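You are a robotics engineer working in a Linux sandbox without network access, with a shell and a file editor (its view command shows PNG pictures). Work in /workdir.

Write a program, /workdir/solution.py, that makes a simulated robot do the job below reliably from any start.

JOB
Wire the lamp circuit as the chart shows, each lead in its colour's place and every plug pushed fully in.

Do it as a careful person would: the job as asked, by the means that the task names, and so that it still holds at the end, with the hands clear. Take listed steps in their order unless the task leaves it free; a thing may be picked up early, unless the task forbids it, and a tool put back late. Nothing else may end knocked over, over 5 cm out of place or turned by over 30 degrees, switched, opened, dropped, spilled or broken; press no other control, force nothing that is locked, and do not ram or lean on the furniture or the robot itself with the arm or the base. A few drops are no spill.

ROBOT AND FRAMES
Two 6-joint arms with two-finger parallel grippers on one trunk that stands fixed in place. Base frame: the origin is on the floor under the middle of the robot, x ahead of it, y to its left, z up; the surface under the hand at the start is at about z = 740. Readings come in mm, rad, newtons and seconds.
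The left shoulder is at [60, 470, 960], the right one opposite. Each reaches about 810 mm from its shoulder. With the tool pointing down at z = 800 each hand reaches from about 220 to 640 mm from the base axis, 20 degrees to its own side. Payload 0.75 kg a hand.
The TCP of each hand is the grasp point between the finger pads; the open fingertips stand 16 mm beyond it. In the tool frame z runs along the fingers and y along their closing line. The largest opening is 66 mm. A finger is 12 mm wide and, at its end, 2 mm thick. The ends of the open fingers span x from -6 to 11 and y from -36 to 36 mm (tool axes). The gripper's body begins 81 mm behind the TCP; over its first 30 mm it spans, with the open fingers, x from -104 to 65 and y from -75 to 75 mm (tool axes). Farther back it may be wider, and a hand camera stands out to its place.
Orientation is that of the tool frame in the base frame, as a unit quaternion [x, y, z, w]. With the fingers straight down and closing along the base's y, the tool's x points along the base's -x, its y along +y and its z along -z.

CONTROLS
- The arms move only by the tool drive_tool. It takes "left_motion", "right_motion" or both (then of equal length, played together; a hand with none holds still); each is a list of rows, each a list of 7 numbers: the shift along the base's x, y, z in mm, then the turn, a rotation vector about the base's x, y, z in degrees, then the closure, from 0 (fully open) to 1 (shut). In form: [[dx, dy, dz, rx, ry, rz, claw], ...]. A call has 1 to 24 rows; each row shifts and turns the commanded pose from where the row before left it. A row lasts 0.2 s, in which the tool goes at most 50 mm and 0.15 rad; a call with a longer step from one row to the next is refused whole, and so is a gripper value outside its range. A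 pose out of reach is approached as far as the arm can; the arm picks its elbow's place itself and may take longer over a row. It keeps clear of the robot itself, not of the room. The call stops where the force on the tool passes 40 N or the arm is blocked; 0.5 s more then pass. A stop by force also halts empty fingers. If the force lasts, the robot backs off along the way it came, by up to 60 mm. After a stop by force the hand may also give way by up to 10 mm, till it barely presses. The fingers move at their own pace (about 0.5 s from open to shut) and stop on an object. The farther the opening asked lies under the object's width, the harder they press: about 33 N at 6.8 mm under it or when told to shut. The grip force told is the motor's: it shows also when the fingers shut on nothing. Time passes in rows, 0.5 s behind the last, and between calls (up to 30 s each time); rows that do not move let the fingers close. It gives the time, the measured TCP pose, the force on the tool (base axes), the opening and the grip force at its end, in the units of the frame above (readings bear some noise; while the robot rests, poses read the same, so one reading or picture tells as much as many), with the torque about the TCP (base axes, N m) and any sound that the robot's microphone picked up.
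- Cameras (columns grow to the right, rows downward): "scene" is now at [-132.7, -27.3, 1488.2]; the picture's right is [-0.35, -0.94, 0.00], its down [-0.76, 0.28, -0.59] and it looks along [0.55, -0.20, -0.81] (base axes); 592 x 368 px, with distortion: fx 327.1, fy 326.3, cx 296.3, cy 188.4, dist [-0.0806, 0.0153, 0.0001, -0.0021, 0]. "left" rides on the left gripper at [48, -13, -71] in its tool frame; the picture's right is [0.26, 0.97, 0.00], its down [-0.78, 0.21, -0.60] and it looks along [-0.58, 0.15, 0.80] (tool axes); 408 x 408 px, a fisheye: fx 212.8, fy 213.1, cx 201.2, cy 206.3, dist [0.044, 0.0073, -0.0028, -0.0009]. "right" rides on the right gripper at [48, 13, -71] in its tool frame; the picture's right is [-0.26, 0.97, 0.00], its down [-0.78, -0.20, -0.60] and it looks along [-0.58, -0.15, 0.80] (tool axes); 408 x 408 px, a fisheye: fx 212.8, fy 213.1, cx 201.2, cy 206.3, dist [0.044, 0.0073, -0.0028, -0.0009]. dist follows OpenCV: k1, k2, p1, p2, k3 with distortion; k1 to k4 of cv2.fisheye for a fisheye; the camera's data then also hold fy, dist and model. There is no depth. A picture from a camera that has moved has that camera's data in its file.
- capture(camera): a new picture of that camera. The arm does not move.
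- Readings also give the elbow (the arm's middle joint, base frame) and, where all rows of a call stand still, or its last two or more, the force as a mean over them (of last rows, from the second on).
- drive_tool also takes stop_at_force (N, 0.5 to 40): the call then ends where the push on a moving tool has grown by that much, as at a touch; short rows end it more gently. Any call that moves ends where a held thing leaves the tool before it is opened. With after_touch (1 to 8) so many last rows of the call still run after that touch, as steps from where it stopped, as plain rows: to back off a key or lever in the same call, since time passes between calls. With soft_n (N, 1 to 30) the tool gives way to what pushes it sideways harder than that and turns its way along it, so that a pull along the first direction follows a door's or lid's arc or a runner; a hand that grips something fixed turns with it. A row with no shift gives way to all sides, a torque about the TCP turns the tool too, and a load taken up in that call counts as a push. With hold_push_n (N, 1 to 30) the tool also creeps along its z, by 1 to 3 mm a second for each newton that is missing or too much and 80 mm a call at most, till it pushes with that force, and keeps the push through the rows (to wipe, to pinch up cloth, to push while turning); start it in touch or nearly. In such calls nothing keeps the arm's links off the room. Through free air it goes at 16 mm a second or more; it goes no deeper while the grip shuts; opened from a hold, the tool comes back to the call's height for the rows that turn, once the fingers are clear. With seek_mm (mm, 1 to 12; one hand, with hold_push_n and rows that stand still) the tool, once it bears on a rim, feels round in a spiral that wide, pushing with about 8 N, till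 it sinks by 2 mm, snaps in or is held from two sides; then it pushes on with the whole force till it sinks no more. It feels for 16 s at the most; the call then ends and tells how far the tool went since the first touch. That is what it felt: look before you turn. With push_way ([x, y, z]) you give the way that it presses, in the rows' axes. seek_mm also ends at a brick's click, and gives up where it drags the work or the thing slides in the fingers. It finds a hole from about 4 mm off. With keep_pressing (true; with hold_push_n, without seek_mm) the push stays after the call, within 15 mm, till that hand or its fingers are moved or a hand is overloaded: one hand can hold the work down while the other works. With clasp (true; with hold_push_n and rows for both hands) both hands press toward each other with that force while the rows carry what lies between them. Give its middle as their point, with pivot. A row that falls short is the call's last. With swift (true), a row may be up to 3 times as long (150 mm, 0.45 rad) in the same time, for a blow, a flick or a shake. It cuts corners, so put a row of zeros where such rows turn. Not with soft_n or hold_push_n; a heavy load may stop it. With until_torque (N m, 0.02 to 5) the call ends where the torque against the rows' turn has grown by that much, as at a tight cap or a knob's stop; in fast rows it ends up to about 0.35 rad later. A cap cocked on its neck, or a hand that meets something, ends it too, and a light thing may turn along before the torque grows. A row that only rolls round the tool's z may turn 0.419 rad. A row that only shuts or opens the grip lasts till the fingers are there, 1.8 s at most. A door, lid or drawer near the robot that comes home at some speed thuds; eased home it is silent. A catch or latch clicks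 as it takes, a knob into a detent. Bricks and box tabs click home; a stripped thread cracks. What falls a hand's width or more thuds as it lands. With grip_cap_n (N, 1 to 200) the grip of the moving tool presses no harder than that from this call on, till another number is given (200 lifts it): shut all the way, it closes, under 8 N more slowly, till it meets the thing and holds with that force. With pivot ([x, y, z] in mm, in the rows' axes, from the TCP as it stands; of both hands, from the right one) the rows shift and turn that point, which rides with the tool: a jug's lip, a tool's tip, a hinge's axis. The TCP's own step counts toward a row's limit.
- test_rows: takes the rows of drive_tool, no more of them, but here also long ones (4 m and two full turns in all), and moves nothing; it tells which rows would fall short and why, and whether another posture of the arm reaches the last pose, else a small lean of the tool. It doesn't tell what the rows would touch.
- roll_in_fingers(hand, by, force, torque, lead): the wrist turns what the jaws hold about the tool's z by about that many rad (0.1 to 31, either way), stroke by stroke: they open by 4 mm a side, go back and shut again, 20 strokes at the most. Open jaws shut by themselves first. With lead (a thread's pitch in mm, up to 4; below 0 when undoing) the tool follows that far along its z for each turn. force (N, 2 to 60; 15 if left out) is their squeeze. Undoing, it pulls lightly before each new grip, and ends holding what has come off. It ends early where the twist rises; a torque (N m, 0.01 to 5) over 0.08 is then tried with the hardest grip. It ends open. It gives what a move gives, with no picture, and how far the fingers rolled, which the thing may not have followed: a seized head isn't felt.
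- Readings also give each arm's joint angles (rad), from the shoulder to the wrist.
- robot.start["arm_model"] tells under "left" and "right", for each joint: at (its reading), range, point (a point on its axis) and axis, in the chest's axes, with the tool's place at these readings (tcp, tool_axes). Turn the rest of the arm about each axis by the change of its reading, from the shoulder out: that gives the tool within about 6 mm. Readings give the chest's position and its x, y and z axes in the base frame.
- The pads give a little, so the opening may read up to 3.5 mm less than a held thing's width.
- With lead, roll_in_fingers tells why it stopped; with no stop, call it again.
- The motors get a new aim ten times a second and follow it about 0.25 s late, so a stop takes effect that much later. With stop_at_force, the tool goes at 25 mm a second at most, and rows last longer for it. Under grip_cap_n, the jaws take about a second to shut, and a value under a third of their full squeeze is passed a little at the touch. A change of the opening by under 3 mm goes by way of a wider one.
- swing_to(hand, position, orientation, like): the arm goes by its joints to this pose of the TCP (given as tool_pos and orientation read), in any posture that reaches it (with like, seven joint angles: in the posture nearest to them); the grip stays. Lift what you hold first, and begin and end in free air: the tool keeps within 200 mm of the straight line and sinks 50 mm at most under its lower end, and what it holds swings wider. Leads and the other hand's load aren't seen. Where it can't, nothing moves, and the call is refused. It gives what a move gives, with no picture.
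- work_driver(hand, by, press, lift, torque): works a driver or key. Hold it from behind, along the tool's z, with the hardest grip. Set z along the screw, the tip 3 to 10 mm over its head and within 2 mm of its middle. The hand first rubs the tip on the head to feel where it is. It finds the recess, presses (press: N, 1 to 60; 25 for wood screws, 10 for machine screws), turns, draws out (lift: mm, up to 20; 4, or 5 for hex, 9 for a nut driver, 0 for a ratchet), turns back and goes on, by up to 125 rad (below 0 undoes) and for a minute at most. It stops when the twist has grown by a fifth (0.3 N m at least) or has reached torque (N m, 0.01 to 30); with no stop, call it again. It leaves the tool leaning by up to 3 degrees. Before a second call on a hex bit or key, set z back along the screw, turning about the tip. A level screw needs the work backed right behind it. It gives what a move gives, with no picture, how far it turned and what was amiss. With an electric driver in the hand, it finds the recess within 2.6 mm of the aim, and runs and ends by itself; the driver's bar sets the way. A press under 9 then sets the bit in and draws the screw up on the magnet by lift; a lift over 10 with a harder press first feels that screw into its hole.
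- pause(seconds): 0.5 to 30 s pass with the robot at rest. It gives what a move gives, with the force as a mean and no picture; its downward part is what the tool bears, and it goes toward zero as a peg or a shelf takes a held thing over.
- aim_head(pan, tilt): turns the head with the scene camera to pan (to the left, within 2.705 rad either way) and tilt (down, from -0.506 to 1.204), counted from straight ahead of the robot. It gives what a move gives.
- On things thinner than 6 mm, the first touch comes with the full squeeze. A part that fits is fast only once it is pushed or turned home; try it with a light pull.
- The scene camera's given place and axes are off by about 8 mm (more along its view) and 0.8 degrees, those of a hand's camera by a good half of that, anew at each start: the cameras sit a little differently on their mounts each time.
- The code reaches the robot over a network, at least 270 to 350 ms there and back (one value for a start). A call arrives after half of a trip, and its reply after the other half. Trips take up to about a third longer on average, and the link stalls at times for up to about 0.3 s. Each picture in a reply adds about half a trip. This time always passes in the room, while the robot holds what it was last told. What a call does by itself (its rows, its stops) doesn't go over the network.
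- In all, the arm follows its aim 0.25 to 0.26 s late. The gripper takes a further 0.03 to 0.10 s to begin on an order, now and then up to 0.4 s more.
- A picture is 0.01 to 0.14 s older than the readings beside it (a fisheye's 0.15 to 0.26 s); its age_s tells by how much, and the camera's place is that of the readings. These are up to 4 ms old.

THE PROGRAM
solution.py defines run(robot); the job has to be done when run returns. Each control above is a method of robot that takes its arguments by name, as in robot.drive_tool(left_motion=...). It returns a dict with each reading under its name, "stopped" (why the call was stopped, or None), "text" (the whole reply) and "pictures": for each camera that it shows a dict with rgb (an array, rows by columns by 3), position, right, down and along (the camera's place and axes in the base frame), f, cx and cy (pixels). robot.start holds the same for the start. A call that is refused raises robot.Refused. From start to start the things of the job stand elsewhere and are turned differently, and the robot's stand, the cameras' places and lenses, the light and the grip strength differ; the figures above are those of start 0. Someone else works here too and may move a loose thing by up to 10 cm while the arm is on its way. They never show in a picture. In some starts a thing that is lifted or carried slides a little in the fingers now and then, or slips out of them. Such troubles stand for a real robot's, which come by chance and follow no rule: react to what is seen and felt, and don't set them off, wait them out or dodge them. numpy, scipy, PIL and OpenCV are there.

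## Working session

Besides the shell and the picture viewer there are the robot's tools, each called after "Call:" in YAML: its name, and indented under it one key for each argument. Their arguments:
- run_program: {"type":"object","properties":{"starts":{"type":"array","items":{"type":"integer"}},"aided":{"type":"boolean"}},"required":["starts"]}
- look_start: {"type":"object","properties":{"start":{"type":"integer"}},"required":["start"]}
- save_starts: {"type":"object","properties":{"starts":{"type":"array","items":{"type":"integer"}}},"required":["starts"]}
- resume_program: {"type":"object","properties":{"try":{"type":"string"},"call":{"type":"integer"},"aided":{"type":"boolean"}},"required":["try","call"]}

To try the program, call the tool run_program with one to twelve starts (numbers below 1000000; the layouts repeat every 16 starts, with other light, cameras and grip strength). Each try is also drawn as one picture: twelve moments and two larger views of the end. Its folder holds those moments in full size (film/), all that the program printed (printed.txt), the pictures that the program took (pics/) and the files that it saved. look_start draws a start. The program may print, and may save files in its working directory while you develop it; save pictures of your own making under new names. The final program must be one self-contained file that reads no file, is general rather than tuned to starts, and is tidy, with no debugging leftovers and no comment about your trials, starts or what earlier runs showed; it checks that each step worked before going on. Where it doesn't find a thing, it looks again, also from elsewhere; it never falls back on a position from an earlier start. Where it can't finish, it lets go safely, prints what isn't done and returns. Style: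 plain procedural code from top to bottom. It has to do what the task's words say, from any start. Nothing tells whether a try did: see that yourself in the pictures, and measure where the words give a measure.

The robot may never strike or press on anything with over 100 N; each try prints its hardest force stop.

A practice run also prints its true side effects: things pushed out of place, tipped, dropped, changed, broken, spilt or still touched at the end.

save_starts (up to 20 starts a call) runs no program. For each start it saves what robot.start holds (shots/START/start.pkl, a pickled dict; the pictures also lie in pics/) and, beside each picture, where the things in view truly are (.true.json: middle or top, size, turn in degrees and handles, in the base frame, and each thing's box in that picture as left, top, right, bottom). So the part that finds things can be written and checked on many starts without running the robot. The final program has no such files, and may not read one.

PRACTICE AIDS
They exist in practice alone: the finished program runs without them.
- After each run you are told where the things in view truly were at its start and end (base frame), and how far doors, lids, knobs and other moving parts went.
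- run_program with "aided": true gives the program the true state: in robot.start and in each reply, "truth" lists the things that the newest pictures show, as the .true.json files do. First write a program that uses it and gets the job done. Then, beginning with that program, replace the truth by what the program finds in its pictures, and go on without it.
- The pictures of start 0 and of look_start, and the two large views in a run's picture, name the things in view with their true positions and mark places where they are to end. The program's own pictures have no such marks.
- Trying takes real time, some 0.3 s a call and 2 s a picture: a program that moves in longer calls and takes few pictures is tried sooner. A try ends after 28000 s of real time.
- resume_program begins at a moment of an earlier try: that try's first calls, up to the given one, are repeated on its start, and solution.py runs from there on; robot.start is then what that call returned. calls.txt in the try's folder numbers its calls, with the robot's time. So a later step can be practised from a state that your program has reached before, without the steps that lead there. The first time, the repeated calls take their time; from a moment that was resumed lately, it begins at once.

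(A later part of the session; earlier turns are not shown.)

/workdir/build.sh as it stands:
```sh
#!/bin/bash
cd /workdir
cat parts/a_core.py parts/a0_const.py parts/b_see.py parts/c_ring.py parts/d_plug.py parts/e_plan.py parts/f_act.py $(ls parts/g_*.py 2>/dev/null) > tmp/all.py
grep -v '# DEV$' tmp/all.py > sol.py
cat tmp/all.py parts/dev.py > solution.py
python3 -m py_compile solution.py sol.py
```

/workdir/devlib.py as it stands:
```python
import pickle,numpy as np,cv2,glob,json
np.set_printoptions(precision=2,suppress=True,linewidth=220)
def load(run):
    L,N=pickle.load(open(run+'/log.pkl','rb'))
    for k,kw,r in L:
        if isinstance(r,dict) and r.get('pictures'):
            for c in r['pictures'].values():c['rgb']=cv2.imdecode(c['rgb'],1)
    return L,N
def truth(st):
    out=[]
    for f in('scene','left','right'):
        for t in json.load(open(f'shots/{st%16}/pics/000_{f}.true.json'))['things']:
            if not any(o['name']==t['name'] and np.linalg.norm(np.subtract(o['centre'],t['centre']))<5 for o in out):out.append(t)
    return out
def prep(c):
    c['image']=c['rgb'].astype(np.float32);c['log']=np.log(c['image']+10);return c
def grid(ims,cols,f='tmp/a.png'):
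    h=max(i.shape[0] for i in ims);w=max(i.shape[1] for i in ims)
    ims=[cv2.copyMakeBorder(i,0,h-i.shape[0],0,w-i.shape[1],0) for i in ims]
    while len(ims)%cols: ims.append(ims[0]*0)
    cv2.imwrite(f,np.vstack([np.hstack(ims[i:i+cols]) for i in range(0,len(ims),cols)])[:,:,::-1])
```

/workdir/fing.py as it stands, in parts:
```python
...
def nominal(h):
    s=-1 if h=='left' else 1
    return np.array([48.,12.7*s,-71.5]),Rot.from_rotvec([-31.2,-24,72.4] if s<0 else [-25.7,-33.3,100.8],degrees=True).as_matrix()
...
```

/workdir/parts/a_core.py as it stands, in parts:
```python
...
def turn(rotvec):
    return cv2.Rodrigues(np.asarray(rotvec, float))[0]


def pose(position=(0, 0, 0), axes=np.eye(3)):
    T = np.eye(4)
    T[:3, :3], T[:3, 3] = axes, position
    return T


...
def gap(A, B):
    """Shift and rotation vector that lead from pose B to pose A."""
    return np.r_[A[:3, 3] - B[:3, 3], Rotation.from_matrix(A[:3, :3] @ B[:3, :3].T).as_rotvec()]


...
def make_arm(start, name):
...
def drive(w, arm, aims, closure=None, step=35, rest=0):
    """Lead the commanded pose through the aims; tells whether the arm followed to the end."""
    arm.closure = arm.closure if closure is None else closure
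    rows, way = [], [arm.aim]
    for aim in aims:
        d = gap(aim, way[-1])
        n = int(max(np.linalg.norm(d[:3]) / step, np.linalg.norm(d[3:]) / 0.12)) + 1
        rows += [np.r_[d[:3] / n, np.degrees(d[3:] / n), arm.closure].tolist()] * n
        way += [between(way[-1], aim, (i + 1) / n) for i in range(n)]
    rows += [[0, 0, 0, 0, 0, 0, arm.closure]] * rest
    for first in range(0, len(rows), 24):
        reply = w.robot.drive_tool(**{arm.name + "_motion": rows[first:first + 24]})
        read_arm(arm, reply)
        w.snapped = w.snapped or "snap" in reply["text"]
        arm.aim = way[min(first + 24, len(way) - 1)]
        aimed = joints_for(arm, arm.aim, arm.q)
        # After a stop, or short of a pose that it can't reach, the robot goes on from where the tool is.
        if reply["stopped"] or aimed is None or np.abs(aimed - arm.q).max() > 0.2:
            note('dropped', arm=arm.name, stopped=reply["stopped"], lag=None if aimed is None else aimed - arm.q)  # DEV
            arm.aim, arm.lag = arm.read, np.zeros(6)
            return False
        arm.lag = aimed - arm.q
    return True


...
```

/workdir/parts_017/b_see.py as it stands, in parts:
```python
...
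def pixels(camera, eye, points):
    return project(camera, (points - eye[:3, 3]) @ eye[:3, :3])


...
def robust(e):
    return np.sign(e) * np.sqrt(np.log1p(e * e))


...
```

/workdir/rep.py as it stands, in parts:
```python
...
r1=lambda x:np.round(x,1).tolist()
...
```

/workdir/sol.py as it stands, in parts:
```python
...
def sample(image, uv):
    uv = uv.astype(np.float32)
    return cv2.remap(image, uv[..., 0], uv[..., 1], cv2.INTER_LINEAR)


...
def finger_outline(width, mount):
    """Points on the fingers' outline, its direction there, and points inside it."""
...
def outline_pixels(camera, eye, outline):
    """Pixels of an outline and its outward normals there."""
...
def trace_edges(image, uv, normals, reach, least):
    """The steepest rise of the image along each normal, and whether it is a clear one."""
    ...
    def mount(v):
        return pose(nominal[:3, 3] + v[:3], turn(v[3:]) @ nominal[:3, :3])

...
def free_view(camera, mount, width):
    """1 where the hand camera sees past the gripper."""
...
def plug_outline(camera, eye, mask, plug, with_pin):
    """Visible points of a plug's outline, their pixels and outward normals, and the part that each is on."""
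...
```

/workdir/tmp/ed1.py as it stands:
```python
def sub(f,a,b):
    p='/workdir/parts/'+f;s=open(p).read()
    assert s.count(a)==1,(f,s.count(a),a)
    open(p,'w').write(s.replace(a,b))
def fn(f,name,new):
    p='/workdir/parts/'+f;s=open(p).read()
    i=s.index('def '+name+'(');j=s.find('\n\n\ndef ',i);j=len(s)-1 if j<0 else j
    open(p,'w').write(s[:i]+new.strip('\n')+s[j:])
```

```bash
cd /workdir; python3 rep.py 019_start123 6 7 8 9 14 15| cut -c1-200; python3 rep.py 019_start112 6 | cut -c1-200
```

```text
== 6 232 yellow (2, 0) False [343.0, 125.8, 746.0, 10.0]
 aim left ((20, np.float64(36.0)), None)
  look 234 [(1, 1)] [443.6, 20.7] 
 hover [342.5, 126.8, 743.9, 15.4] [0.0, 0.0, 0.0, 0.0]
 way left (20, np.float64(36.0)) None
 down [-6.2, 2.8, -2.2] [1.3, 1.0, -5.3] [-2.7, 5.1, 2.2]
 down [-2.9, 0.7, -2.3] [1.3, 0.9, -5.5] [-2.9, 4.4, 2.4]
  look 237 [(1, 1)] [443.6, 20.8] 
 fit 0.62 [342.4, 127.0, 743.0, 15.5] [0.0, 0.0, 0.0, 0.0]
 down [-1.8, 0.4, 0.8] [1.2, 0.9, -5.7] [-3.1, 4.4, 2.2]
 down [-1.5, -0.1, 1.3] [1.2, 1.0, -5.7] [-6.0, 7.0, 7.5]
 shut 10.8 [-31.2, 0.0, 23.6]
  look 242 [(2, 0)] [443.5, 20.6] 
 held 0.54 [2.3, -0.3, -0.3] [0.1, -1.0, -0.6]
  stage 242 {'askew': 0.9, 'step': -2.0, 'seen': True}
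 run 50 [-2.7, -0.5, -2.1] [-4.4, 7.4, 1.3] 
 run 35 [-0.5, 0.5, -0.2] [-4.9, 8.1, 0.9] 
  look 245 [(2, 0)] [443.6, 20.8] 
 held 0.56 [0.4, -0.1, -0.3] [0.1, -0.7, -0.2]
 run 24 [-1.7, 0.4, -1.0] [-4.6, 8.9, 1.1] 
  look 247 [(2, 0)] [443.6, 20.8] 
 held 0.55 [1.0, -0.1, -0.0] [0.2, -2.4, -0.3]
 run 14 [0.3, 0.7, 0.5] [-5.5, 8.0, 1.0] 
  look 249 [(2, 0), (1, 1)] [443.5, 20.7] 
 held 0.66 [0.3, -0.1, -0.2] [0.1, -1.0, -0.2]
 run 8 [-0.8, 1.1, -0.9] [-4.7, 7.4, 1.6] 
  look 251 [(2, 0), (1, 1)] [443.3, 20.8] 
 held 0.62 [0.1, -0.1, -0.2] [0.2, -0.5, -0.2]
 run 3 [0.7, 1.5, -0.9] [-5.5, 8.7, 1.8] 
 run -2 [-0.9, 0.5, -0.8] [-5.7, 8.0, 1.5] [0.7, -0.5, -1.1]
 push d5.2 f0.1 [4.0, -1.0, 0.3] [-0.1, 0.2, -0.8] 
 push d7.4 f2.5 [6.2, -1.5, 0.4] [-2.5, 1.6, 1.2] 
 push d13.3 f0.0 [12.1, -1.3, 0.3] [0.4, -6.5, -1.8] 
 push d14.0 f5.6 [12.9, -1.4, 0.3] [-5.6, 2.1, -1.0] 
 push d17.8 f8.2 [16.7, -1.5, 0.5] [-8.2, -0.6, 0.5] 
 push d20.1 f11.5 [19.0, -1.0, 0.1] [-11.5, 0.4, 2.2] 
  poke 260 {'at': [0.61, -0.72], 'went_in': np.True_}
  result 262 {'result': 'in'}
 survey 265 [11.5, -0.8, -3.4, -3.0, -0.2, 0.8, 0.2, 2.7]
== 7 265 black (1, 1) False [415.0, 52.5, 746.0, 10.0]
 aim left ((30, np.float64(35.0)), None)
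  look 267 [] [434.3, 136.2] 
 hover [414.5, 51.6, 745.5, 13.2] [0.0020000000949949026, 0.004000000189989805, 0.0, 0.0]
 way left (30, np.float64(35.0)) None
 down [-2.7, 0.9, -0.9] [0.4, 0.2, -3.4] [-4.4, 8.1, 1.6]
 down [-4.0, -2.6, 3.2] [0.3, -0.0, -3.8] [-6.3, 7.0, 6.6]
  look 270 [] [434.3, 136.2] 
 fit 0.87 [414.9, 52.4, 745.1, 13.2] [0.004999999888241291, 0.008999999612569809, 0.0, 0.0]
 down [-6.7, -4.7, 8.4] [-0.0, -0.2, -3.8] [-10.2, 9.2, 14.0]
 down [-8.0, -6.7, 12.7] [-0.3, -0.7, -4.1] [-17.4, 13.1, 24.8]
  result 274 {'result': 'no grip'}
 survey 277 [11.5, -0.8, -3.4, -3.0, -0.2, 0.8, 0.2, 2.7]
== 8 277 black (1, 1) False [415.0, 54.0, 746.0, 20.0]
 aim left ((30, np.float64(35.0)), None)
  look 279 [] [434.3, 136.2] 
 hover [415.0, 53.2, 744.4, 15.0] [0.003000000026077032, 0.007000000216066837, 0.0, 0.0]
 way left (30, np.float64(35.0)) None
 down [-3.7, 0.5, 0.5] [0.9, 0.7, 4.5] [-3.4, 7.6, 3.1]
 down [-5.1, -2.6, 3.6] [0.6, 0.5, 4.0] [-7.0, 8.7, 7.3]
  look 282 [] [434.3, 136.2] 
 fit 0.85 [415.6, 53.6, 744.5, 14.8] [0.006000000052154064, 0.009999999776482582, 0.0, 0.0]
 down [-7.2, -4.3, 9.1] [0.3, 0.3, 4.2] [-13.0, 10.6, 16.5]
  dropped 284 {'arm': 'left', 'stopped': 'stopped in row 2 (left hand): the force on the tool passed its limit at 40 N (the readings are from after the stop); the commanded pose is now the measured on
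 down [-8.9, -4.5, 15.6] [0.4, -0.0, 4.5] [-4.2, 2.3, 6.5]
 down [-9.1, -4.2, 16.0] [0.0, 0.0, 0.0] [-5.5, 5.3, 9.4]
 down [-9.1, -4.5, 16.1] [0.0, 0.0, 0.0] [-5.5, 2.3, 10.1]
  result 288 {'result': 'no grip'}
 survey 291 [11.5, -0.8, -3.4, -3.0, -0.2, 0.8, 0.2, 2.7]
== 9 291 black (1, 1) True [415.0, 54.0, 746.0, 20.0]
 aim left ((32, np.float64(36.0)), [375.0, 126.0, 746.0, 0.0])
  look 293 [] [434.3, 136.2] 
 hover [415.1, 53.3, 744.7, 14.9] [0.006000000052154064, 0.013000000268220901, 0.0, 0.0]
 aim left ((32, np.float64(54.0)), [375.1, 125.3, 746.0, 0.0])
  look 295 [] [434.3, 136.2] 
 hover [415.7, 53.3, 744.6, 15.2] [0.0020000000949949026, 0.004000000189989805, 0.0, 0.010999999940395355]
 aim left ((32, np.float64(36.0)), [375.7, 125.3, 746.0, 0.0])
  look 297 [] [434.3, 136.2] 
 hover [415.4, 53.3, 744.2, 15.0] [0.004000000189989805, 0.009999999776482582, 0.0, 0.0]
 way left (32, np.float64(36.0)) [375.4, 125.3, 746.0, 0.0]
 down [-0.1, -3.6, 4.0] [-1.7, -0.5, -0.3] [0.8, -1.1, 2.2]
 down [-2.2, -2.4, 5.1] [-2.1, -0.7, -0.4] [0.0, -1.7, 5.5]
  look 300 [] [434.3, 136.2] 
 fit 0.91 [415.1, 53.2, 744.9, 14.9] [0.003000000026077032, 0.004000000189989805, 0.0, 0.0]
 down [-2.5, -2.7, 7.0] [-2.1, -1.0, -0.4] [-4.5, 0.8, 11.7]
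 down [-2.8, -2.9, 8.5] [-2.5, -1.4, -0.4] [-8.3, 6.9, 18.4]
  result 304 {'result': 'no grip'}
 survey 307 [11.5, -0.8, -3.4, -3.0, -0.2, 0.8, 0.2, 2.7]
== 14 357 black (1, 1) False [416.5, 56.8, 746.0, 20.0]
 aim left ((32, np.float64(36.0)), [376.5, 128.8, 746.0, 0.0])
  look 359 [] [434.7, 136.1] 
 hover [375.5, 41.4, 742.3, -159.1] [0.05000000074505806, 0.13699999451637268, 0.0, 0.0010000000474974513]
 aim left ((-10, np.float64(26.0)), [295.5, -6.6, 746.0, 0.0])
  look 362 [] [434.7, 136.1] 
 hover [421.7, 57.0, 744.4, 22.3] [0.0, 0.0, 0.0, 0.0]
 aim left ((45, np.float64(36.0)), [373.7, 129.0, 746.0, 0.0])
  refused 362 {'arm': 'left', 'q': [1.14, 0.83, 1.29, -0.84, 1.18, -4.31]}
  look 363 [] [434.7, 136.1] 
 hover None []
  result 363 {'result': 'no way'}
 survey 367 [11.4, -0.8, -3.6, -3.0, -0.2, 0.8, 0.2, 2.7]
== 15 367 black (1, 1) True [425.5, 422.8, 746.0, -90.0]
 aim left ((5, np.float64(36.0)), [329.5, 358.8, 746.0, 0.0])
  look 369 [] [434.7, 136.1] 
 hover [590.8, 446.0, 746.0, -15.2] [0.0, 0.0, 0.0, 0.0]
  result 369 {'result': 'no way'}
 survey 372 [13.3, -0.8, -1.7, -3.0, 1.7, 0.8, -1.9, 2.7]
== 6 295 yellow (2, 0) False [353.5, -16.4, 746.0, 0.0]
 aim right ((20, np.float64(36.0)), None)
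  look 297 [] [435.6, -75.7] 
 hover [355.7, -15.8, 744.1, 0.6] [0.0, 0.0, 0.0, 0.0]
 way right (20, np.float64(36.0)) None
 down [-3.4, 3.0, 0.7] [-0.3, 0.6, -0.0] [-3.6, -6.8, 2.1]
 down [-2.0, 2.4, 0.4] [-0.3, 0.6, -0.1] [-3.3, -7.0, 2.8]
  look 300 [] [435.6, -75.7] 
 fit 0.71 [357.9, -16.8, 742.3, 1.1] [0.0, 0.0, 0.0, 0.0]
 down [-1.7, 0.9, -0.4] [-0.3, 0.6, -0.8] [-3.8, -7.3, 2.3]
 down [-1.8, 1.8, 1.0] [-0.3, 0.7, -0.5] [-5.1, -6.9, 5.3]
 down [-1.4, 2.5, 1.1] [0.0, 0.0, 0.0] [-5.8, -5.8, 6.6]
 shut 11.1 [-31.1, 0.0, 23.4]
  dropped 305 {'arm': 'right', 'stopped': 'stopped in row 9 (right hand): the held thing left the tool; the commanded pose is now the measured one', 'lag': [-0.01, 0.02, 0.0, 0.0, -0.01, 0.0]}
  look 306 [] [435.6, -75.7] 
  result 308 {'result': 'missed'}
 survey 311 [-1.8, 1.5, -2.6, 3.0, 1.8, -1.5, 3.4, -3.4]
```

```bash
cd /workdir; cat pics_of.py; python3 - <<'E'
from rep import *
import glob
for run in sorted(glob.glob('runs/01[79]_*/log.pkl')):
    L,N=pickle.load(open(run,'rb'));s=run[5:-8]
    for n in('left','right'):
        a=make_arm(L[0][2],n);m=[k['mount'] for i,t,k in N if t=='look' and k['arm']==n][0]
        s+='  %s %s %s'%(n,r1((m[:3,3]-a.mount[:3,3])@a.mount[:3,:3]),r1(gap(m,a.mount)[3:]*57.3))
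    print(s)
E
```

```text
from devlib import *
import sys
# usage: pics_of.py cols run:a-b run:a-b ...
ims=[];cache={}
for spec in sys.argv[2:]:
    run,rng=spec.split(':');a,b=map(int,(rng.split('-')*2)[:2])
    if run not in cache:cache[run]=load('runs/'+run)[0]
    L=cache[run]
    for i in range(a,min(b+1,len(L))):
        m,kw,r=L[i]
        if m=='capture':
            im=r['pictures'][kw['camera']]['rgb']
            im=im[::-1,::-1] if kw['camera']!='scene' else cv2.resize(im[90:294,170:410],(408,347),interpolation=cv2.INTER_CUBIC)
            im=np.ascontiguousarray(im);cv2.putText(im,run[4:]+' '+str(i),(3,14),0,0.5,(255,255,255),1);ims.append(im)
grid(ims,int(sys.argv[1]))
017_start102  left [1.9, -3.5, 7.1] [0.1, 0.2, -0.0]  right [2.8, -5.3, 6.2] [-0.2, 0.1, -0.2]
017_start103  left [2.5, 3.6, 13.8] [-0.2, -0.1, -0.0]  right [0.7, -1.9, 2.7] [-0.2, 0.2, -0.2]
017_start104  left [-0.7, -2.7, 10.5] [-0.4, 0.0, -0.0]  right [-4.6, 3.2, 6.3] [-0.1, 0.1, 0.0]
017_start105  left [1.3, 1.9, -0.6] [0.7, -0.0, -0.5]  right [-3.7, 0.8, -3.0] [0.2, 0.2, 0.1]
017_start107  left [-4.1, -0.2, 5.2] [-0.2, -0.2, -0.0]  right [-6.5, -0.6, -3.2] [-0.1, 0.4, -0.3]
017_start109  left [-4.6, 0.8, 1.3] [-0.1, 0.2, 0.1]  right [-0.9, 5.8, 6.5] [-0.4, 0.5, -0.2]
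017_start110  left [-1.3, 4.4, -6.9] [-0.1, -0.2, 0.1]  right [0.6, 2.0, -7.2] [-0.1, 0.1, 0.2]
017_start111  left [6.2, 4.4, 6.0] [-0.4, -0.2, -0.3]  right [0.9, -2.7, 2.6] [-0.2, 0.1, -0.2]
017_start96  left [-2.2, 2.5, 0.8] [0.2, 0.1, -0.8]  right [-3.1, -4.6, 1.6] [-0.2, 0.3, 0.3]
017_start97  left [0.2, 1.9, 0.8] [-0.6, 0.5, 0.1]  right [-3.0, 2.7, 0.3] [0.0, -0.1, -0.3]
017_start99  left [-1.8, 2.8, 8.6] [0.1, 0.1, -0.4]  right [4.1, 1.6, -0.2] [-0.3, 0.1, -0.1]
019_start112  left [-2.8, 1.9, 4.6] [-0.2, -0.2, -0.1]  right [0.3, 0.9, -0.5] [-0.3, 0.1, 0.4]
019_start113  left [0.7, 0.4, 6.1] [0.2, 0.1, -0.3]  right [4.8, -6.1, -1.6] [-0.1, 0.3, 0.0]
019_start116  left [-0.4, -1.8, -1.9] [0.2, -0.2, 0.0]  right [-1.6, 5.7, 0.4] [0.2, 0.4, -0.1]
019_start117  left [-1.8, -2.1, 1.9] [0.1, 0.4, 0.2]  right [-1.8, 1.3, 3.7] [-0.1, 0.3, 0.1]
019_start118  left [-2.0, 1.7, 4.9] [-0.1, 0.3, 0.3]  right [-0.8, -1.1, -4.2] [-0.3, -0.1, 0.4]
019_start120  left [-2.6, -0.5, 14.2] [0.1, 0.1, -0.2]  right [-1.4, 0.2, 1.9] [-0.5, 0.2, -0.0]
019_start121  left [0.6, 1.5, 1.0] [0.0, 0.1, 0.1]  right [-1.2, 6.8, 1.0] [0.2, 0.0, 0.1]
019_start122  left [-1.5, 0.3, 8.1] [0.0, 0.2, -0.1]  right [1.7, 2.0, 4.1] [-0.4, 0.3, -0.2]
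019_start123  left [4.5, -0.8, 9.4] [-0.2, -0.1, -0.2]  right [0.1, -1.0, -0.2] [-0.4, -0.1, 0.1]
019_start124  left [-3.7, 0.6, 10.9] [0.2, 0.3, -0.2]  right [2.1, -4.7, 5.5] [-0.0, 0.2, 0.1]
019_start126  left [-1.0, -3.5, -6.8] [-0.1, 0.4, 0.3]  right [2.8, 2.8, -7.9] [-0.1, 0.2, 0.2]
019_start127  left [-0.0, 2.6, 1.7] [-0.2, 0.1, -0.1]  right [7.5, -1.6, 7.5] [0.2, 0.1, -0.3]
```

```bash
cd /workdir; python3 - <<'E'
from rep import *
L,N=load('runs/019_start127')
ims=[]
m=[k['mount'] for i,t,k in N if t=='look' and k['arm']=='right'][0]
for i in (6,8,105,121,237,244):
    if L[i][0]!='capture':print(i,L[i][0]);continue
    c=prep(L[i][2]['pictures']['right']);wd=[L[j][2]['right_gripper_width'] for j in range(i) if L[j][0]=='drive_tool'][-1]
    im=cv2.resize(c['rgb'],None,fx=3,fy=3,interpolation=cv2.INTER_CUBIC)
    im=np.clip((im/255.)**0.6*255,0,255).astype(np.uint8)
    uv,_=outline_pixels(c,m,finger_outline(wd,m))
    for p in uv:cv2.circle(im,tuple(np.round((p+.5)*3-.5).astype(int)),1,(0,255,0),-1)
    for j,t,k in N:
        if j==i and t=='held':
            pts=plug_outline(c,m,free_view(c,m,wd),k['held'],True)[1]
            for p in pts:cv2.circle(im,tuple(np.round((p+.5)*3-.5).astype(int)),1,(255,0,255),-1)
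    im=np.ascontiguousarray(im[330:930,300:900][::-1,::-1]);cv2.putText(im,'%d w%.1f'%(i,wd),(3,14),0,0.5,(255,255,255),1);ims.append(im)
grid(ims,3)
print([(i,L[i][0]) for i in range(12)])
E
```

```text
[(0, 'start'), (1, 'drive_tool'), (2, 'drive_tool'), (3, 'aim_head'), (4, 'capture'), (5, 'drive_tool'), (6, 'capture'), (7, 'drive_tool'), (8, 'capture'), (9, 'drive_tool'), (10, 'capture'), (11, 'drive_tool')]
```

View /workdir/tmp/a.png

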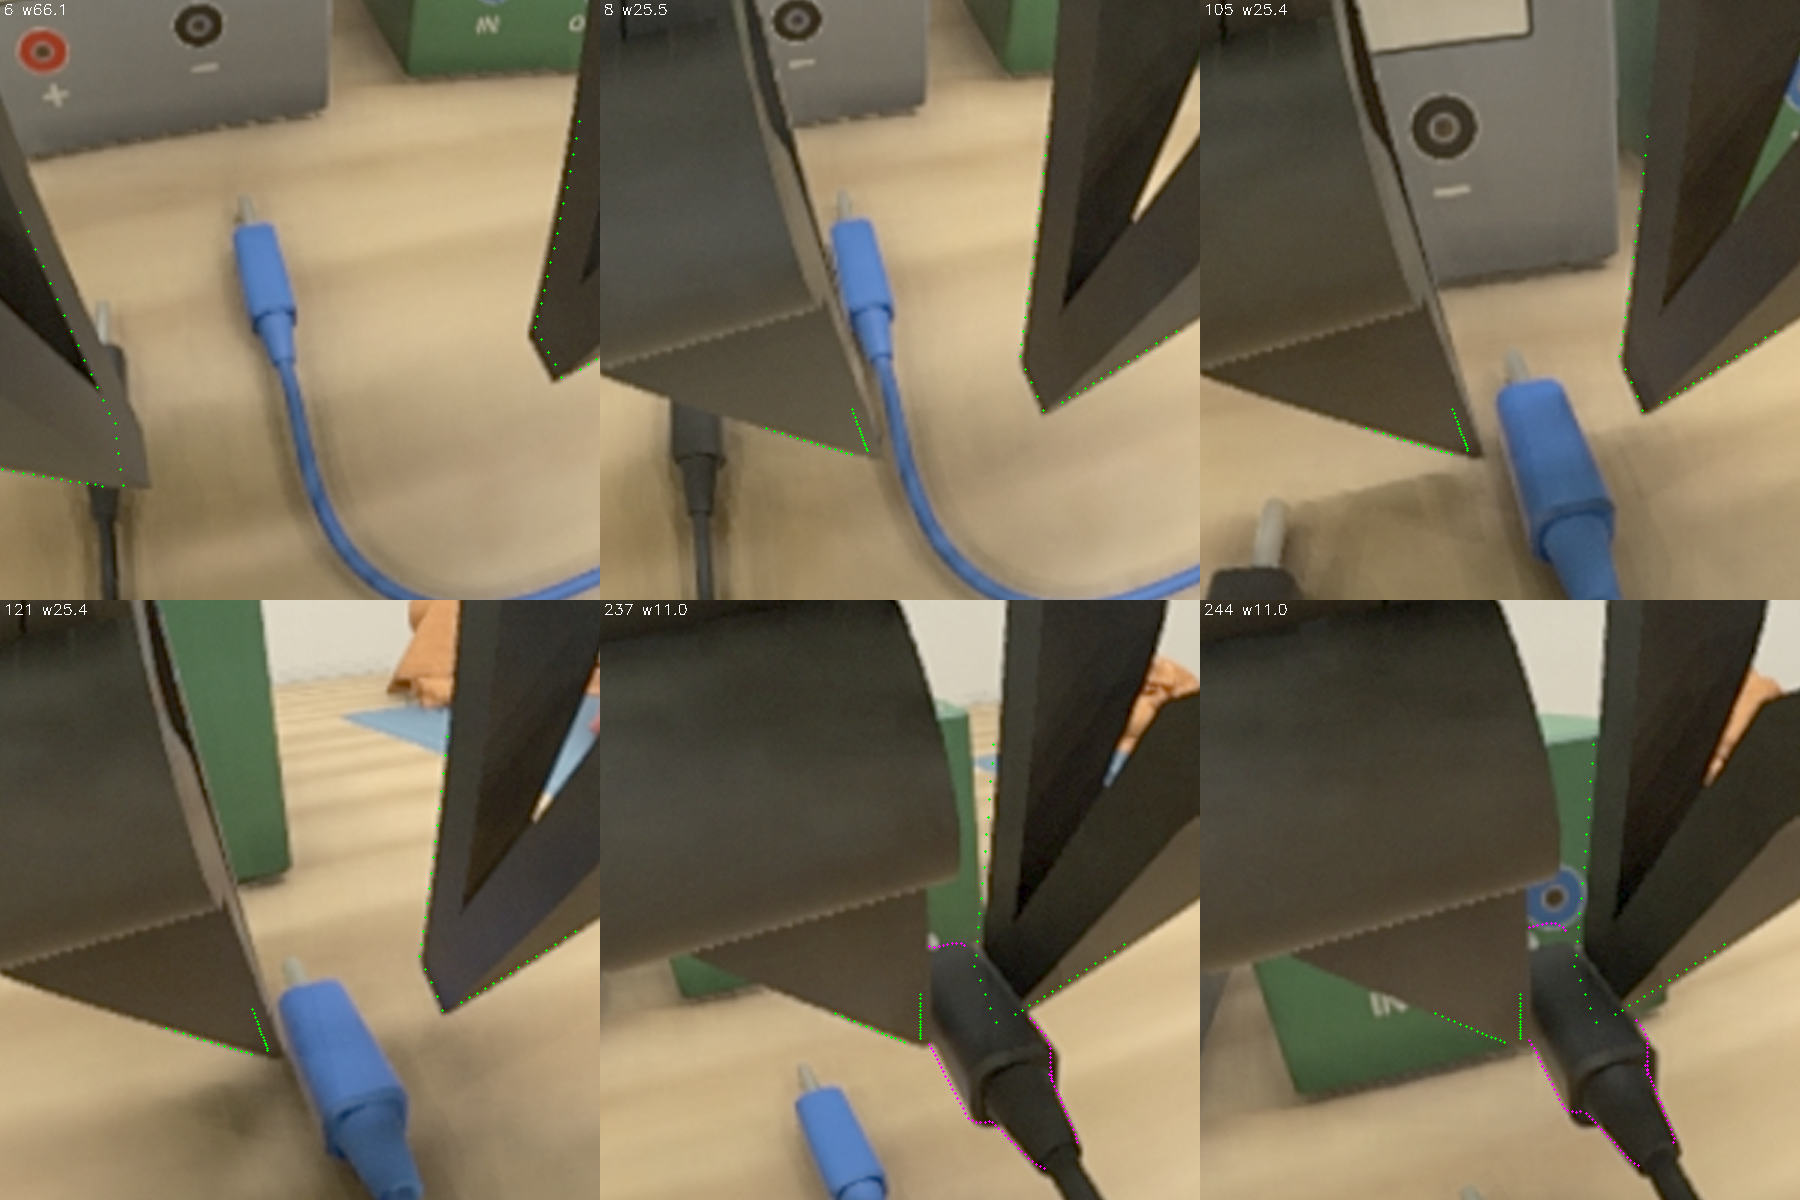

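```bash
cd /workdir; cat > an48.py <<'E'
from rep import *
import glob
D=[]
for run in sorted(glob.glob('runs/01[5679]_*/log.pkl')):
    L,N=pickle.load(open(run,'rb'))
    for n in('left','right'):
        first=[i for i,t,k in N if t=='look' and k['arm']==n][0]
        caps=[i for i in range(first) if L[i][0]=='capture' and L[i][1]['camera']==n]
        V=[]
        for i in caps:
            c=dict(L[i][2]['pictures'][n]);c['rgb']=cv2.imdecode(c['rgb'],1)
            V.append((c,L[i-1][2][n+'_gripper_width']))
        D.append((run[5:-8],n,make_arm(L[0][2],n).mount,V,[k['mount'] for i,t,k in N if t=='look' and k['arm']==n][0]))
pickle.dump(D,open('tmp/mounts.pkl','wb'));print(len(D),[(d[0],d[1],len(d[3])) for d in D if len(d[3])!=2])
for run,n,nom,V,m in D:
    s=''
    for c,wd in V[-2:]:
        prep(c);o=finger_outline(wd,m);uv,nn=outline_pixels(c,m,o);e,cl=trace_edges(c['image'].mean(2),uv,nn,2,6);mis=((uv-e)*nn).sum(1)
        g=c['log'].mean(2);con=(sample(g,(uv+3*nn)[None])-sample(g,(uv-3*nn)[None]))[0]
        s+=' | in %.2f med %.2f con %.2f %.2f'%((cl&(abs(mis)<.5)).mean(),np.median(abs(mis[cl])),np.clip(con,0,.6).mean(),(con>.35).mean())
    print(run,n,r1(m[:3,3]),s)
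E
python3 an48.py
```

```text
82 [('015_start15', 'right', 4), ('016_start2', 'right', 4), ('017_start96', 'left', 4), ('019_start112', 'left', 4)]
015_start0 left [45.8, -11.6, -70.8]  | in 0.92 med 0.10 con 0.56 0.98 | in 0.79 med 0.16 con 0.49 0.79
015_start0 right [42.5, 7.0, -68.3]  | in 0.88 med 0.17 con 0.56 0.94 | in 0.83 med 0.23 con 0.58 0.98
015_start1 left [49.6, -7.9, -71.1]  | in 0.98 med 0.13 con 0.59 1.00 | in 0.89 med 0.19 con 0.53 0.89
015_start1 right [45.5, 14.2, -63.5]  | in 1.00 med 0.13 con 0.60 1.00 | in 0.74 med 0.12 con 0.45 0.74
015_start15 left [48.9, -20.4, -78.9]  | in 0.82 med 0.14 con 0.56 0.91 | in 0.67 med 0.26 con 0.50 0.85
015_start15 right [41.8, 9.5, -67.4]  | in 0.89 med 0.18 con 0.54 0.91 | in 0.83 med 0.07 con 0.49 0.73
015_start3 left [49.9, -11.5, -77.7]  | in 0.91 med 0.11 con 0.56 0.95 | in 0.89 med 0.10 con 0.52 0.89
015_start3 right [47.7, 10.6, -74.1]  | in 0.85 med 0.08 con 0.50 0.85 | in 0.89 med 0.13 con 0.55 0.95
015_start4 left [48.9, -14.1, -75.9]  | in 0.98 med 0.13 con 0.56 0.94 | in 0.69 med 0.11 con 0.42 0.72
015_start4 right [45.2, 11.6, -74.2]  | in 0.95 med 0.10 con 0.56 0.97 | in 0.98 med 0.16 con 0.57 0.97
015_start6 left [52.7, -11.3, -73.8]  | in 1.00 med 0.10 con 0.59 1.00 | in 0.97 med 0.10 con 0.59 0.98
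015_start6 right [46.2, 17.1, -68.7]  | in 0.94 med 0.16 con 0.59 0.97 | in 0.69 med 0.21 con 0.49 0.82
015_start7 left [43.3, -11.5, -71.7]  | in 0.86 med 0.13 con 0.57 0.92 | in 0.38 med 0.52 con 0.49 0.74
015_start7 right [48.8, 11.5, -75.2]  | in 0.98 med 0.10 con 0.56 0.97 | in 0.98 med 0.14 con 0.57 0.97
016_start1 left [49.6, -7.9, -71.1]  | in 0.98 med 0.12 con 0.59 1.00 | in 0.89 med 0.16 con 0.53 0.89
016_start1 right [45.5, 14.2, -63.6]  | in 0.98 med 0.13 con 0.60 1.00 | in 0.74 med 0.11 con 0.44 0.72
016_start10 left [44.3, -14.8, -68.9]  | in 0.98 med 0.08 con 0.59 0.98 | in 0.70 med 0.14 con 0.44 0.75
016_start10 right [53.0, 11.9, -70.9]  | in 0.80 med 0.12 con 0.57 0.92 | in 0.74 med 0.14 con 0.54 0.88
016_start11 left [46.8, -14.1, -71.7]  | in 0.91 med 0.10 con 0.57 0.95 | in 0.75 med 0.09 con 0.47 0.77
016_start11 right [50.7, 13.2, -81.7]  | in 0.94 med 0.12 con 0.57 0.95 | in 0.69 med 0.13 con 0.41 0.67
016_start12 left [45.0, -8.4, -67.1]  | in 0.98 med 0.12 con 0.58 0.97 | in 0.97 med 0.11 con 0.57 0.97
016_start12 right [52.8, 11.2, -75.1]  | in 1.00 med 0.07 con 0.59 0.98 | in 0.80 med 0.13 con 0.48 0.80
016_start13 left [47.6, -10.0, -66.4]  | in 0.89 med 0.12 con 0.55 0.92 | in 0.88 med 0.11 con 0.52 0.85
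016_start13 right [44.1, 11.1, -65.4]  | in 0.95 med 0.12 con 0.58 0.95 | in 0.98 med 0.10 con 0.58 0.97
016_start14 left [42.9, -11.0, -67.2]  | in 0.88 med 0.15 con 0.54 0.88 | in 0.97 med 0.13 con 0.55 0.94
016_start14 right [43.0, 7.8, -72.1]  | in 0.94 med 0.12 con 0.57 0.98 | in 0.88 med 0.24 con 0.53 0.89
016_start2 left [44.3, -16.0, -67.0]  | in 0.94 med 0.09 con 0.59 0.98 | in 0.75 med 0.11 con 0.45 0.77
016_start2 right [43.2, 16.4, -68.0]  | in 0.91 med 0.13 con 0.57 0.95 | in 0.44 med 0.31 con 0.35 0.56
016_start3 left [49.8, -11.5, -77.7]  | in 0.91 med 0.12 con 0.56 0.94 | in 0.92 med 0.10 con 0.51 0.88
016_start3 right [47.7, 10.5, -74.2]  | in 0.82 med 0.09 con 0.50 0.83 | in 0.88 med 0.13 con 0.55 0.95
016_start5 left [50.6, -11.2, -78.3]  | in 0.98 med 0.14 con 0.58 0.98 | in 0.86 med 0.23 con 0.59 0.98
016_start5 right [42.9, 14.4, -63.0]  | in 0.94 med 0.11 con 0.56 0.95 | in 0.66 med 0.10 con 0.42 0.70
016_start8 left [48.8, -9.8, -72.8]  | in 1.00 med 0.09 con 0.59 0.98 | in 0.98 med 0.11 con 0.59 0.97
016_start8 right [47.5, 12.1, -74.7]  | in 0.92 med 0.13 con 0.60 1.00 | in 0.89 med 0.16 con 0.57 0.97
016_start9 left [49.8, -17.0, -71.9]  | in 0.89 med 0.13 con 0.55 0.91 | in 0.70 med 0.16 con 0.56 0.93
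016_start9 right [44.3, 12.9, -68.6]  | in 0.89 med 0.09 con 0.53 0.89 | in 0.70 med 0.15 con 0.41 0.69
017_start102 left [47.8, -10.4, -64.2]  | in 0.98 med 0.08 con 0.59 0.97 | in 0.97 med 0.10 con 0.59 0.98
017_start102 right [47.3, 14.1, -63.3]  | in 0.97 med 0.09 con 0.60 1.00 | in 0.77 med 0.10 con 0.46 0.77
017_start103 left [38.1, -7.7, -62.8]  | in 0.79 med 0.11 con 0.56 0.91 | in 0.79 med 0.17 con 0.48 0.73
017_start103 right [46.2, 13.9, -68.2]  | in 0.98 med 0.07 con 0.58 0.98 | in 0.77 med 0.13 con 0.46 0.77
017_start104 left [43.5, -12.2, -61.7]  | in 0.94 med 0.12 con 0.59 1.00 | in 0.76 med 0.31 con 0.57 0.98
017_start104 right [44.3, 7.2, -68.4]  | in 1.00 med 0.12 con 0.59 0.98 | in 0.94 med 0.13 con 0.56 0.95
017_start105 left [47.9, -11.3, -73.5]  | in 0.89 med 0.13 con 0.54 0.91 | in 0.89 med 0.10 con 0.53 0.85
017_start105 right [48.5, 9.1, -74.4]  | in 0.83 med 0.13 con 0.49 0.80 | in 0.88 med 0.22 con 0.54 0.91
017_start107 left [43.9, -16.2, -67.4]  | in 0.91 med 0.14 con 0.57 0.97 | in 0.74 med 0.08 con 0.40 0.69
017_start107 right [51.7, 8.1, -73.7]  | in 0.92 med 0.11 con 0.56 0.92 | in 0.97 med 0.15 con 0.57 0.95
017_start109 left [45.4, -16.4, -71.4]  | in 0.92 med 0.16 con 0.55 0.89 | in 0.62 med 0.13 con 0.36 0.51
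017_start109 right [41.3, 9.2, -69.8]  | in 0.92 med 0.12 con 0.55 0.92 | in 0.95 med 0.14 con 0.58 0.97
017_start110 left [48.8, -14.1, -79.9]  | in 0.95 med 0.10 con 0.58 0.95 | in 0.75 med 0.10 con 0.43 0.77
017_start110 right [49.8, 12.8, -78.5]  | in 1.00 med 0.11 con 0.56 0.98 | in 0.70 med 0.10 con 0.42 0.69
017_start111 left [42.8, -4.3, -69.8]  | in 0.88 med 0.11 con 0.55 0.94 | in 0.79 med 0.13 con 0.47 0.82
017_start111 right [49.4, 12.5, -67.9]  | in 0.77 med 0.11 con 0.50 0.85 | in 0.98 med 0.11 con 0.56 0.92
017_start96 left [45.3, -14.0, -72.7]  | in 1.00 med 0.10 con 0.58 0.98 | in 0.77 med 0.12 con 0.44 0.75
017_start96 right [51.5, 9.0, -67.3]  | in 0.94 med 0.12 con 0.58 0.94 | in 0.98 med 0.12 con 0.59 0.98
017_start97 left [46.3, -12.2, -72.2]  | in 0.94 med 0.10 con 0.58 0.95 | in 0.92 med 0.11 con 0.53 0.94
017_start97 right [45.4, 10.0, -72.7]  | in 1.00 med 0.12 con 0.60 0.98 | in 0.83 med 0.18 con 0.57 0.91
017_start99 left [40.7, -12.1, -66.7]  | in 0.83 med 0.15 con 0.56 0.91 | in 0.89 med 0.10 con 0.48 0.80
017_start99 right [46.0, 15.1, -72.5]  | in 0.80 med 0.16 con 0.49 0.82 | in 0.74 med 0.12 con 0.43 0.74
019_start112 left [43.6, -14.4, -69.2]  | in 0.95 med 0.12 con 0.58 0.98 | in 0.74 med 0.09 con 0.42 0.75
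019_start112 right [46.2, 12.3, -72.5]  | in 0.92 med 0.10 con 0.58 0.97 | in 0.97 med 0.17 con 0.59 0.97
019_start113 left [44.1, -11.5, -66.9]  | in 0.88 med 0.15 con 0.57 0.98 | in 0.80 med 0.20 con 0.54 0.94
019_start113 right [52.1, 20.1, -69.0]  | in 0.98 med 0.09 con 0.60 1.00 | in 0.97 med 0.13 con 0.59 0.98
019_start116 left [49.8, -13.7, -72.0]  | in 0.94 med 0.12 con 0.56 0.95 | in 0.72 med 0.15 con 0.40 0.70
019_start116 right [45.4, 10.1, -74.6]  | in 0.91 med 0.10 con 0.56 0.95 | in 0.94 med 0.16 con 0.56 0.94
019_start117 left [48.0, -14.4, -68.7]  | in 0.94 med 0.14 con 0.58 0.97 | in 0.77 med 0.09 con 0.45 0.77
019_start117 right [46.3, 9.6, -68.9]  | in 0.89 med 0.14 con 0.56 0.95 | in 0.88 med 0.19 con 0.57 0.94
019_start118 left [43.5, -13.6, -68.7]  | in 0.94 med 0.13 con 0.59 0.98 | in 0.74 med 0.14 con 0.44 0.74
019_start118 right [50.9, 13.6, -73.7]  | in 0.94 med 0.11 con 0.60 1.00 | in 0.75 med 0.11 con 0.46 0.77
019_start120 left [39.5, -13.5, -60.3]  | in 0.92 med 0.14 con 0.57 0.97 | in 0.77 med 0.08 con 0.42 0.75
019_start120 right [47.1, 12.2, -70.3]  | in 0.91 med 0.12 con 0.58 0.97 | in 0.91 med 0.19 con 0.58 0.97
019_start121 left [46.3, -11.4, -71.9]  | in 0.88 med 0.13 con 0.55 0.89 | in 0.80 med 0.25 con 0.54 0.89
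019_start121 right [43.2, 10.6, -75.0]  | in 0.85 med 0.14 con 0.51 0.85 | in 0.77 med 0.21 con 0.52 0.88
019_start122 left [42.4, -12.9, -65.3]  | in 0.94 med 0.11 con 0.59 1.00 | in 0.74 med 0.12 con 0.45 0.74
019_start122 right [44.3, 14.0, -69.3]  | in 0.82 med 0.12 con 0.55 0.91 | in 0.74 med 0.14 con 0.44 0.74
019_start123 left [44.3, -7.1, -63.4]  | in 0.95 med 0.14 con 0.59 1.00 | in 0.82 med 0.18 con 0.56 0.94
019_start123 right [49.9, 12.5, -71.2]  | in 0.94 med 0.13 con 0.57 0.95 | in 0.95 med 0.14 con 0.55 0.92
019_start124 left [40.8, -14.6, -63.4]  | in 0.94 med 0.14 con 0.59 0.98 | in 0.75 med 0.12 con 0.43 0.75
019_start124 right [47.3, 13.7, -64.3]  | in 0.97 med 0.11 con 0.60 1.00 | in 0.70 med 0.11 con 0.44 0.75
019_start126 left [54.4, -15.1, -75.1]  | in 0.86 med 0.14 con 0.53 0.85 | in 0.74 med 0.11 con 0.42 0.74
019_start126 right [50.8, 15.9, -79.3]  | in 0.98 med 0.07 con 0.56 0.98 | in 0.67 med 0.16 con 0.42 0.70
019_start127 left [45.7, -12.0, -71.9]  | in 0.92 med 0.13 con 0.55 0.92 | in 0.80 med 0.21 con 0.51 0.91
019_start127 right [42.4, 18.5, -64.5]  | in 0.48 med 0.16 con 0.48 0.80 | in 0.48 med 0.33 con 0.47 0.77
```

```bash
cd /workdir; cat > tmp/ed4.py <<'E'
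from ed1 import *
fn('b_see.py','fit_mount','''
def mount_guesses(nominal, views):
    """A few distinct shifts of the hand camera that put the fingers' outline between dark and light."""
    span = np.arange(-14, 14.1, 0.8)
    shifts = np.stack(np.meshgrid(span, span, np.arange(-20, 20.1, 2)), -1).reshape(-1, 3) @ nominal[:3, :3].T
    scores, guesses = np.zeros(len(shifts)), []
    for camera, width in views:
        outline = finger_outline(width, nominal)
        across = 2 * outline_pixels(camera, nominal, outline)[1]
        uv = pixels(camera, nominal, outline[0] - shifts[:, None])
        light = cv2.GaussianBlur(camera["log"].mean(2), (0, 0), 1)
        scores += np.minimum(sample(light, uv + across) - sample(light, uv - across), 0.8).mean(1)
    for _ in range(4):
        guesses.append(shifts[scores.argmax()])
        scores[np.linalg.norm(shifts - guesses[-1], axis=1) < 5] = -np.inf
    return guesses


def fit_mount(nominal, views, shift):
    """The hand camera's place on the tool, from the fingers in (picture, opening) views, and the share that fits."""
    def mount(v):
        return pose(nominal[:3, 3] + v[:3], turn(v[3:]) @ nominal[:3, :3])

    def misfit(v):
        return np.concatenate([((pixels(c, mount(v), p) - e) * n).sum(1) for c, p, e, n in found])

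    v = np.r_[shift, 0, 0, 0]
    for reach in (4, 3, 2):
        found, count = [], 0
        for camera, width in views:
            outline = finger_outline(width, mount(v))
            uv, normals = outline_pixels(camera, mount(v), outline)
            edge, clear = trace_edges(camera["image"].mean(2), uv, normals, reach, 6)
            found.append((camera, outline[0][clear], edge[clear], normals[clear]))
            count += len(uv)
        v = least_squares(lambda v: np.r_[robust(misfit(v) / 0.5), v[:3] / 6, v[3:] / 0.006], v, x_scale="jac").x
    return mount(v), (np.abs(misfit(v)) < 0.5).sum() / count
''')
E
cd tmp && python3 ed4.py && cd .. && ./build.sh; cat > an49.py <<'E'
from rep import *
import time
D=pickle.load(open('tmp/mounts.pkl','rb'));t=time.time()
for run,n,nom,V,m in D:
    for c,wd in V:prep(c)
    for j in range(0,len(V),2):
        fits=[fit_mount(nom,V[j:j+2],g) for g in mount_guesses(nom,V[j:j+2])]
        b=max(fits,key=lambda f:f[1]);d=np.linalg.norm(b[0][:3,3]-m[:3,3])
        if d>.7 or b[1]<.76 or len(V)>2 or np.linalg.norm(b[0][:3,3]-fits[0][0][:3,3])>.7:print(run,n,j,r1(m[:3,3]),'d %.1f'%d,[(r1(f[0][:3,3]),round(f[1],2)) for f in fits])
print(time.time()-t)
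E
python3 an49.py | sed 's/np.float64//g'
```

```text
015_start15 left 0 [48.9, -20.4, -78.9] d 0.0 [([48.9, -20.4, -78.9], (0.75)), ([48.9, -20.4, -78.9], (0.76)), ([48.9, -20.4, -78.9], (0.75)), ([49.7, -20.4, -73.3], (0.46))]
015_start15 right 0 [41.8, 9.5, -67.4] d 0.2 [([41.8, 9.3, -67.6], (0.86)), ([41.8, 9.3, -67.6], (0.87)), ([41.8, 9.3, -67.6], (0.88)), ([39.2, 7.6, -59.2], (0.46))]
015_start15 right 2 [41.8, 9.5, -67.4] d 0.0 [([41.8, 9.5, -67.4], (0.86)), ([41.8, 9.5, -67.4], (0.86)), ([41.8, 9.5, -67.4], (0.86)), ([39.0, 7.4, -58.5], (0.44))]
015_start7 left 0 [43.3, -11.5, -71.7] d 0.0 [([43.3, -11.5, -71.7], (0.62)), ([43.3, -11.5, -71.7], (0.62)), ([43.3, -11.5, -71.7], (0.62)), ([44.3, -11.3, -66.2], (0.37))]
016_start2 right 0 [43.2, 16.4, -68.0] d 0.3 [([43.1, 16.1, -68.1], (0.72)), ([43.1, 16.1, -68.1], (0.72)), ([44.2, 17.5, -58.9], (0.39)), ([42.6, 15.4, -73.5], (0.35))]
016_start2 right 2 [43.2, 16.4, -68.0] d 0.0 [([43.2, 16.4, -68.0], (0.69)), ([43.2, 16.4, -68.0], (0.69)), ([43.9, 17.4, -62.5], (0.39)), ([44.1, 17.7, -59.5], (0.4))]
017_start96 left 0 [45.3, -14.0, -72.7] d 0.4 [([45.5, -13.6, -72.7], (0.72)), ([45.5, -13.6, -72.7], (0.72)), ([45.5, -13.6, -72.7], (0.71)), ([46.1, -13.4, -69.1], (0.35))]
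017_start96 left 2 [45.3, -14.0, -72.7] d 0.0 [([45.3, -14.0, -72.7], (0.89)), ([45.3, -14.0, -72.7], (0.89)), ([45.3, -14.0, -72.7], (0.89)), ([45.3, -14.0, -72.7], (0.89))]
019_start112 left 0 [43.6, -14.4, -69.2] d 0.3 [([43.7, -14.4, -69.5], (0.78)), ([43.7, -14.4, -69.5], (0.78)), ([43.7, -14.4, -69.5], (0.78)), ([43.7, -14.4, -69.5], (0.78))]
019_start112 left 2 [43.6, -14.4, -69.2] d 0.0 [([43.6, -14.4, -69.2], (0.85)), ([43.6, -14.4, -69.2], (0.85)), ([43.6, -14.4, -69.2], (0.85)), ([40.6, -11.8, -59.2], (0.46))]
019_start127 right 0 [42.4, 18.5, -64.5] d 9.2 [([44.8, 20.4, -73.1], (0.78)), ([44.8, 20.4, -73.1], (0.78)), ([44.8, 20.4, -73.1], (0.78)), ([44.8, 20.4, -73.1], (0.79))]
133.3768744468689
```

```bash
cd /workdir; python3 - <<'E'
from rep import *
L,N=load('runs/019_start123');ims=[]
for i in [i for i,t,k in N if t=='survey'][:9]:
    im=L[i][2]['pictures']['scene']['rgb'];im=cv2.resize(im[170:290,200:370],None,fx=3.5,fy=3.5,interpolation=cv2.INTER_CUBIC);cv2.putText(im,str(i),(3,14),0,0.5,(255,255,255),1);ims.append(im)
grid(ims,3)
E
python3 pics_of.py 4 019_start123:267-270 019_start123:293-300 019_start123:359-363 >/dev/null; cp tmp/a.png tmp/b.png;  python3 - <<'E'
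from rep import *
L,N=load('runs/019_start123');ims=[]
for i in [i for i,t,k in N if t=='survey'][:9]:
    im=L[i][2]['pictures']['scene']['rgb'];im=cv2.resize(im[140:260,190:360],None,fx=3.5,fy=3.5,interpolation=cv2.INTER_CUBIC);cv2.putText(im,str(i),(3,14),0,0.5,(255,255,255),1);ims.append(im)
grid(ims,3)
E
```

```text
(no output)
```

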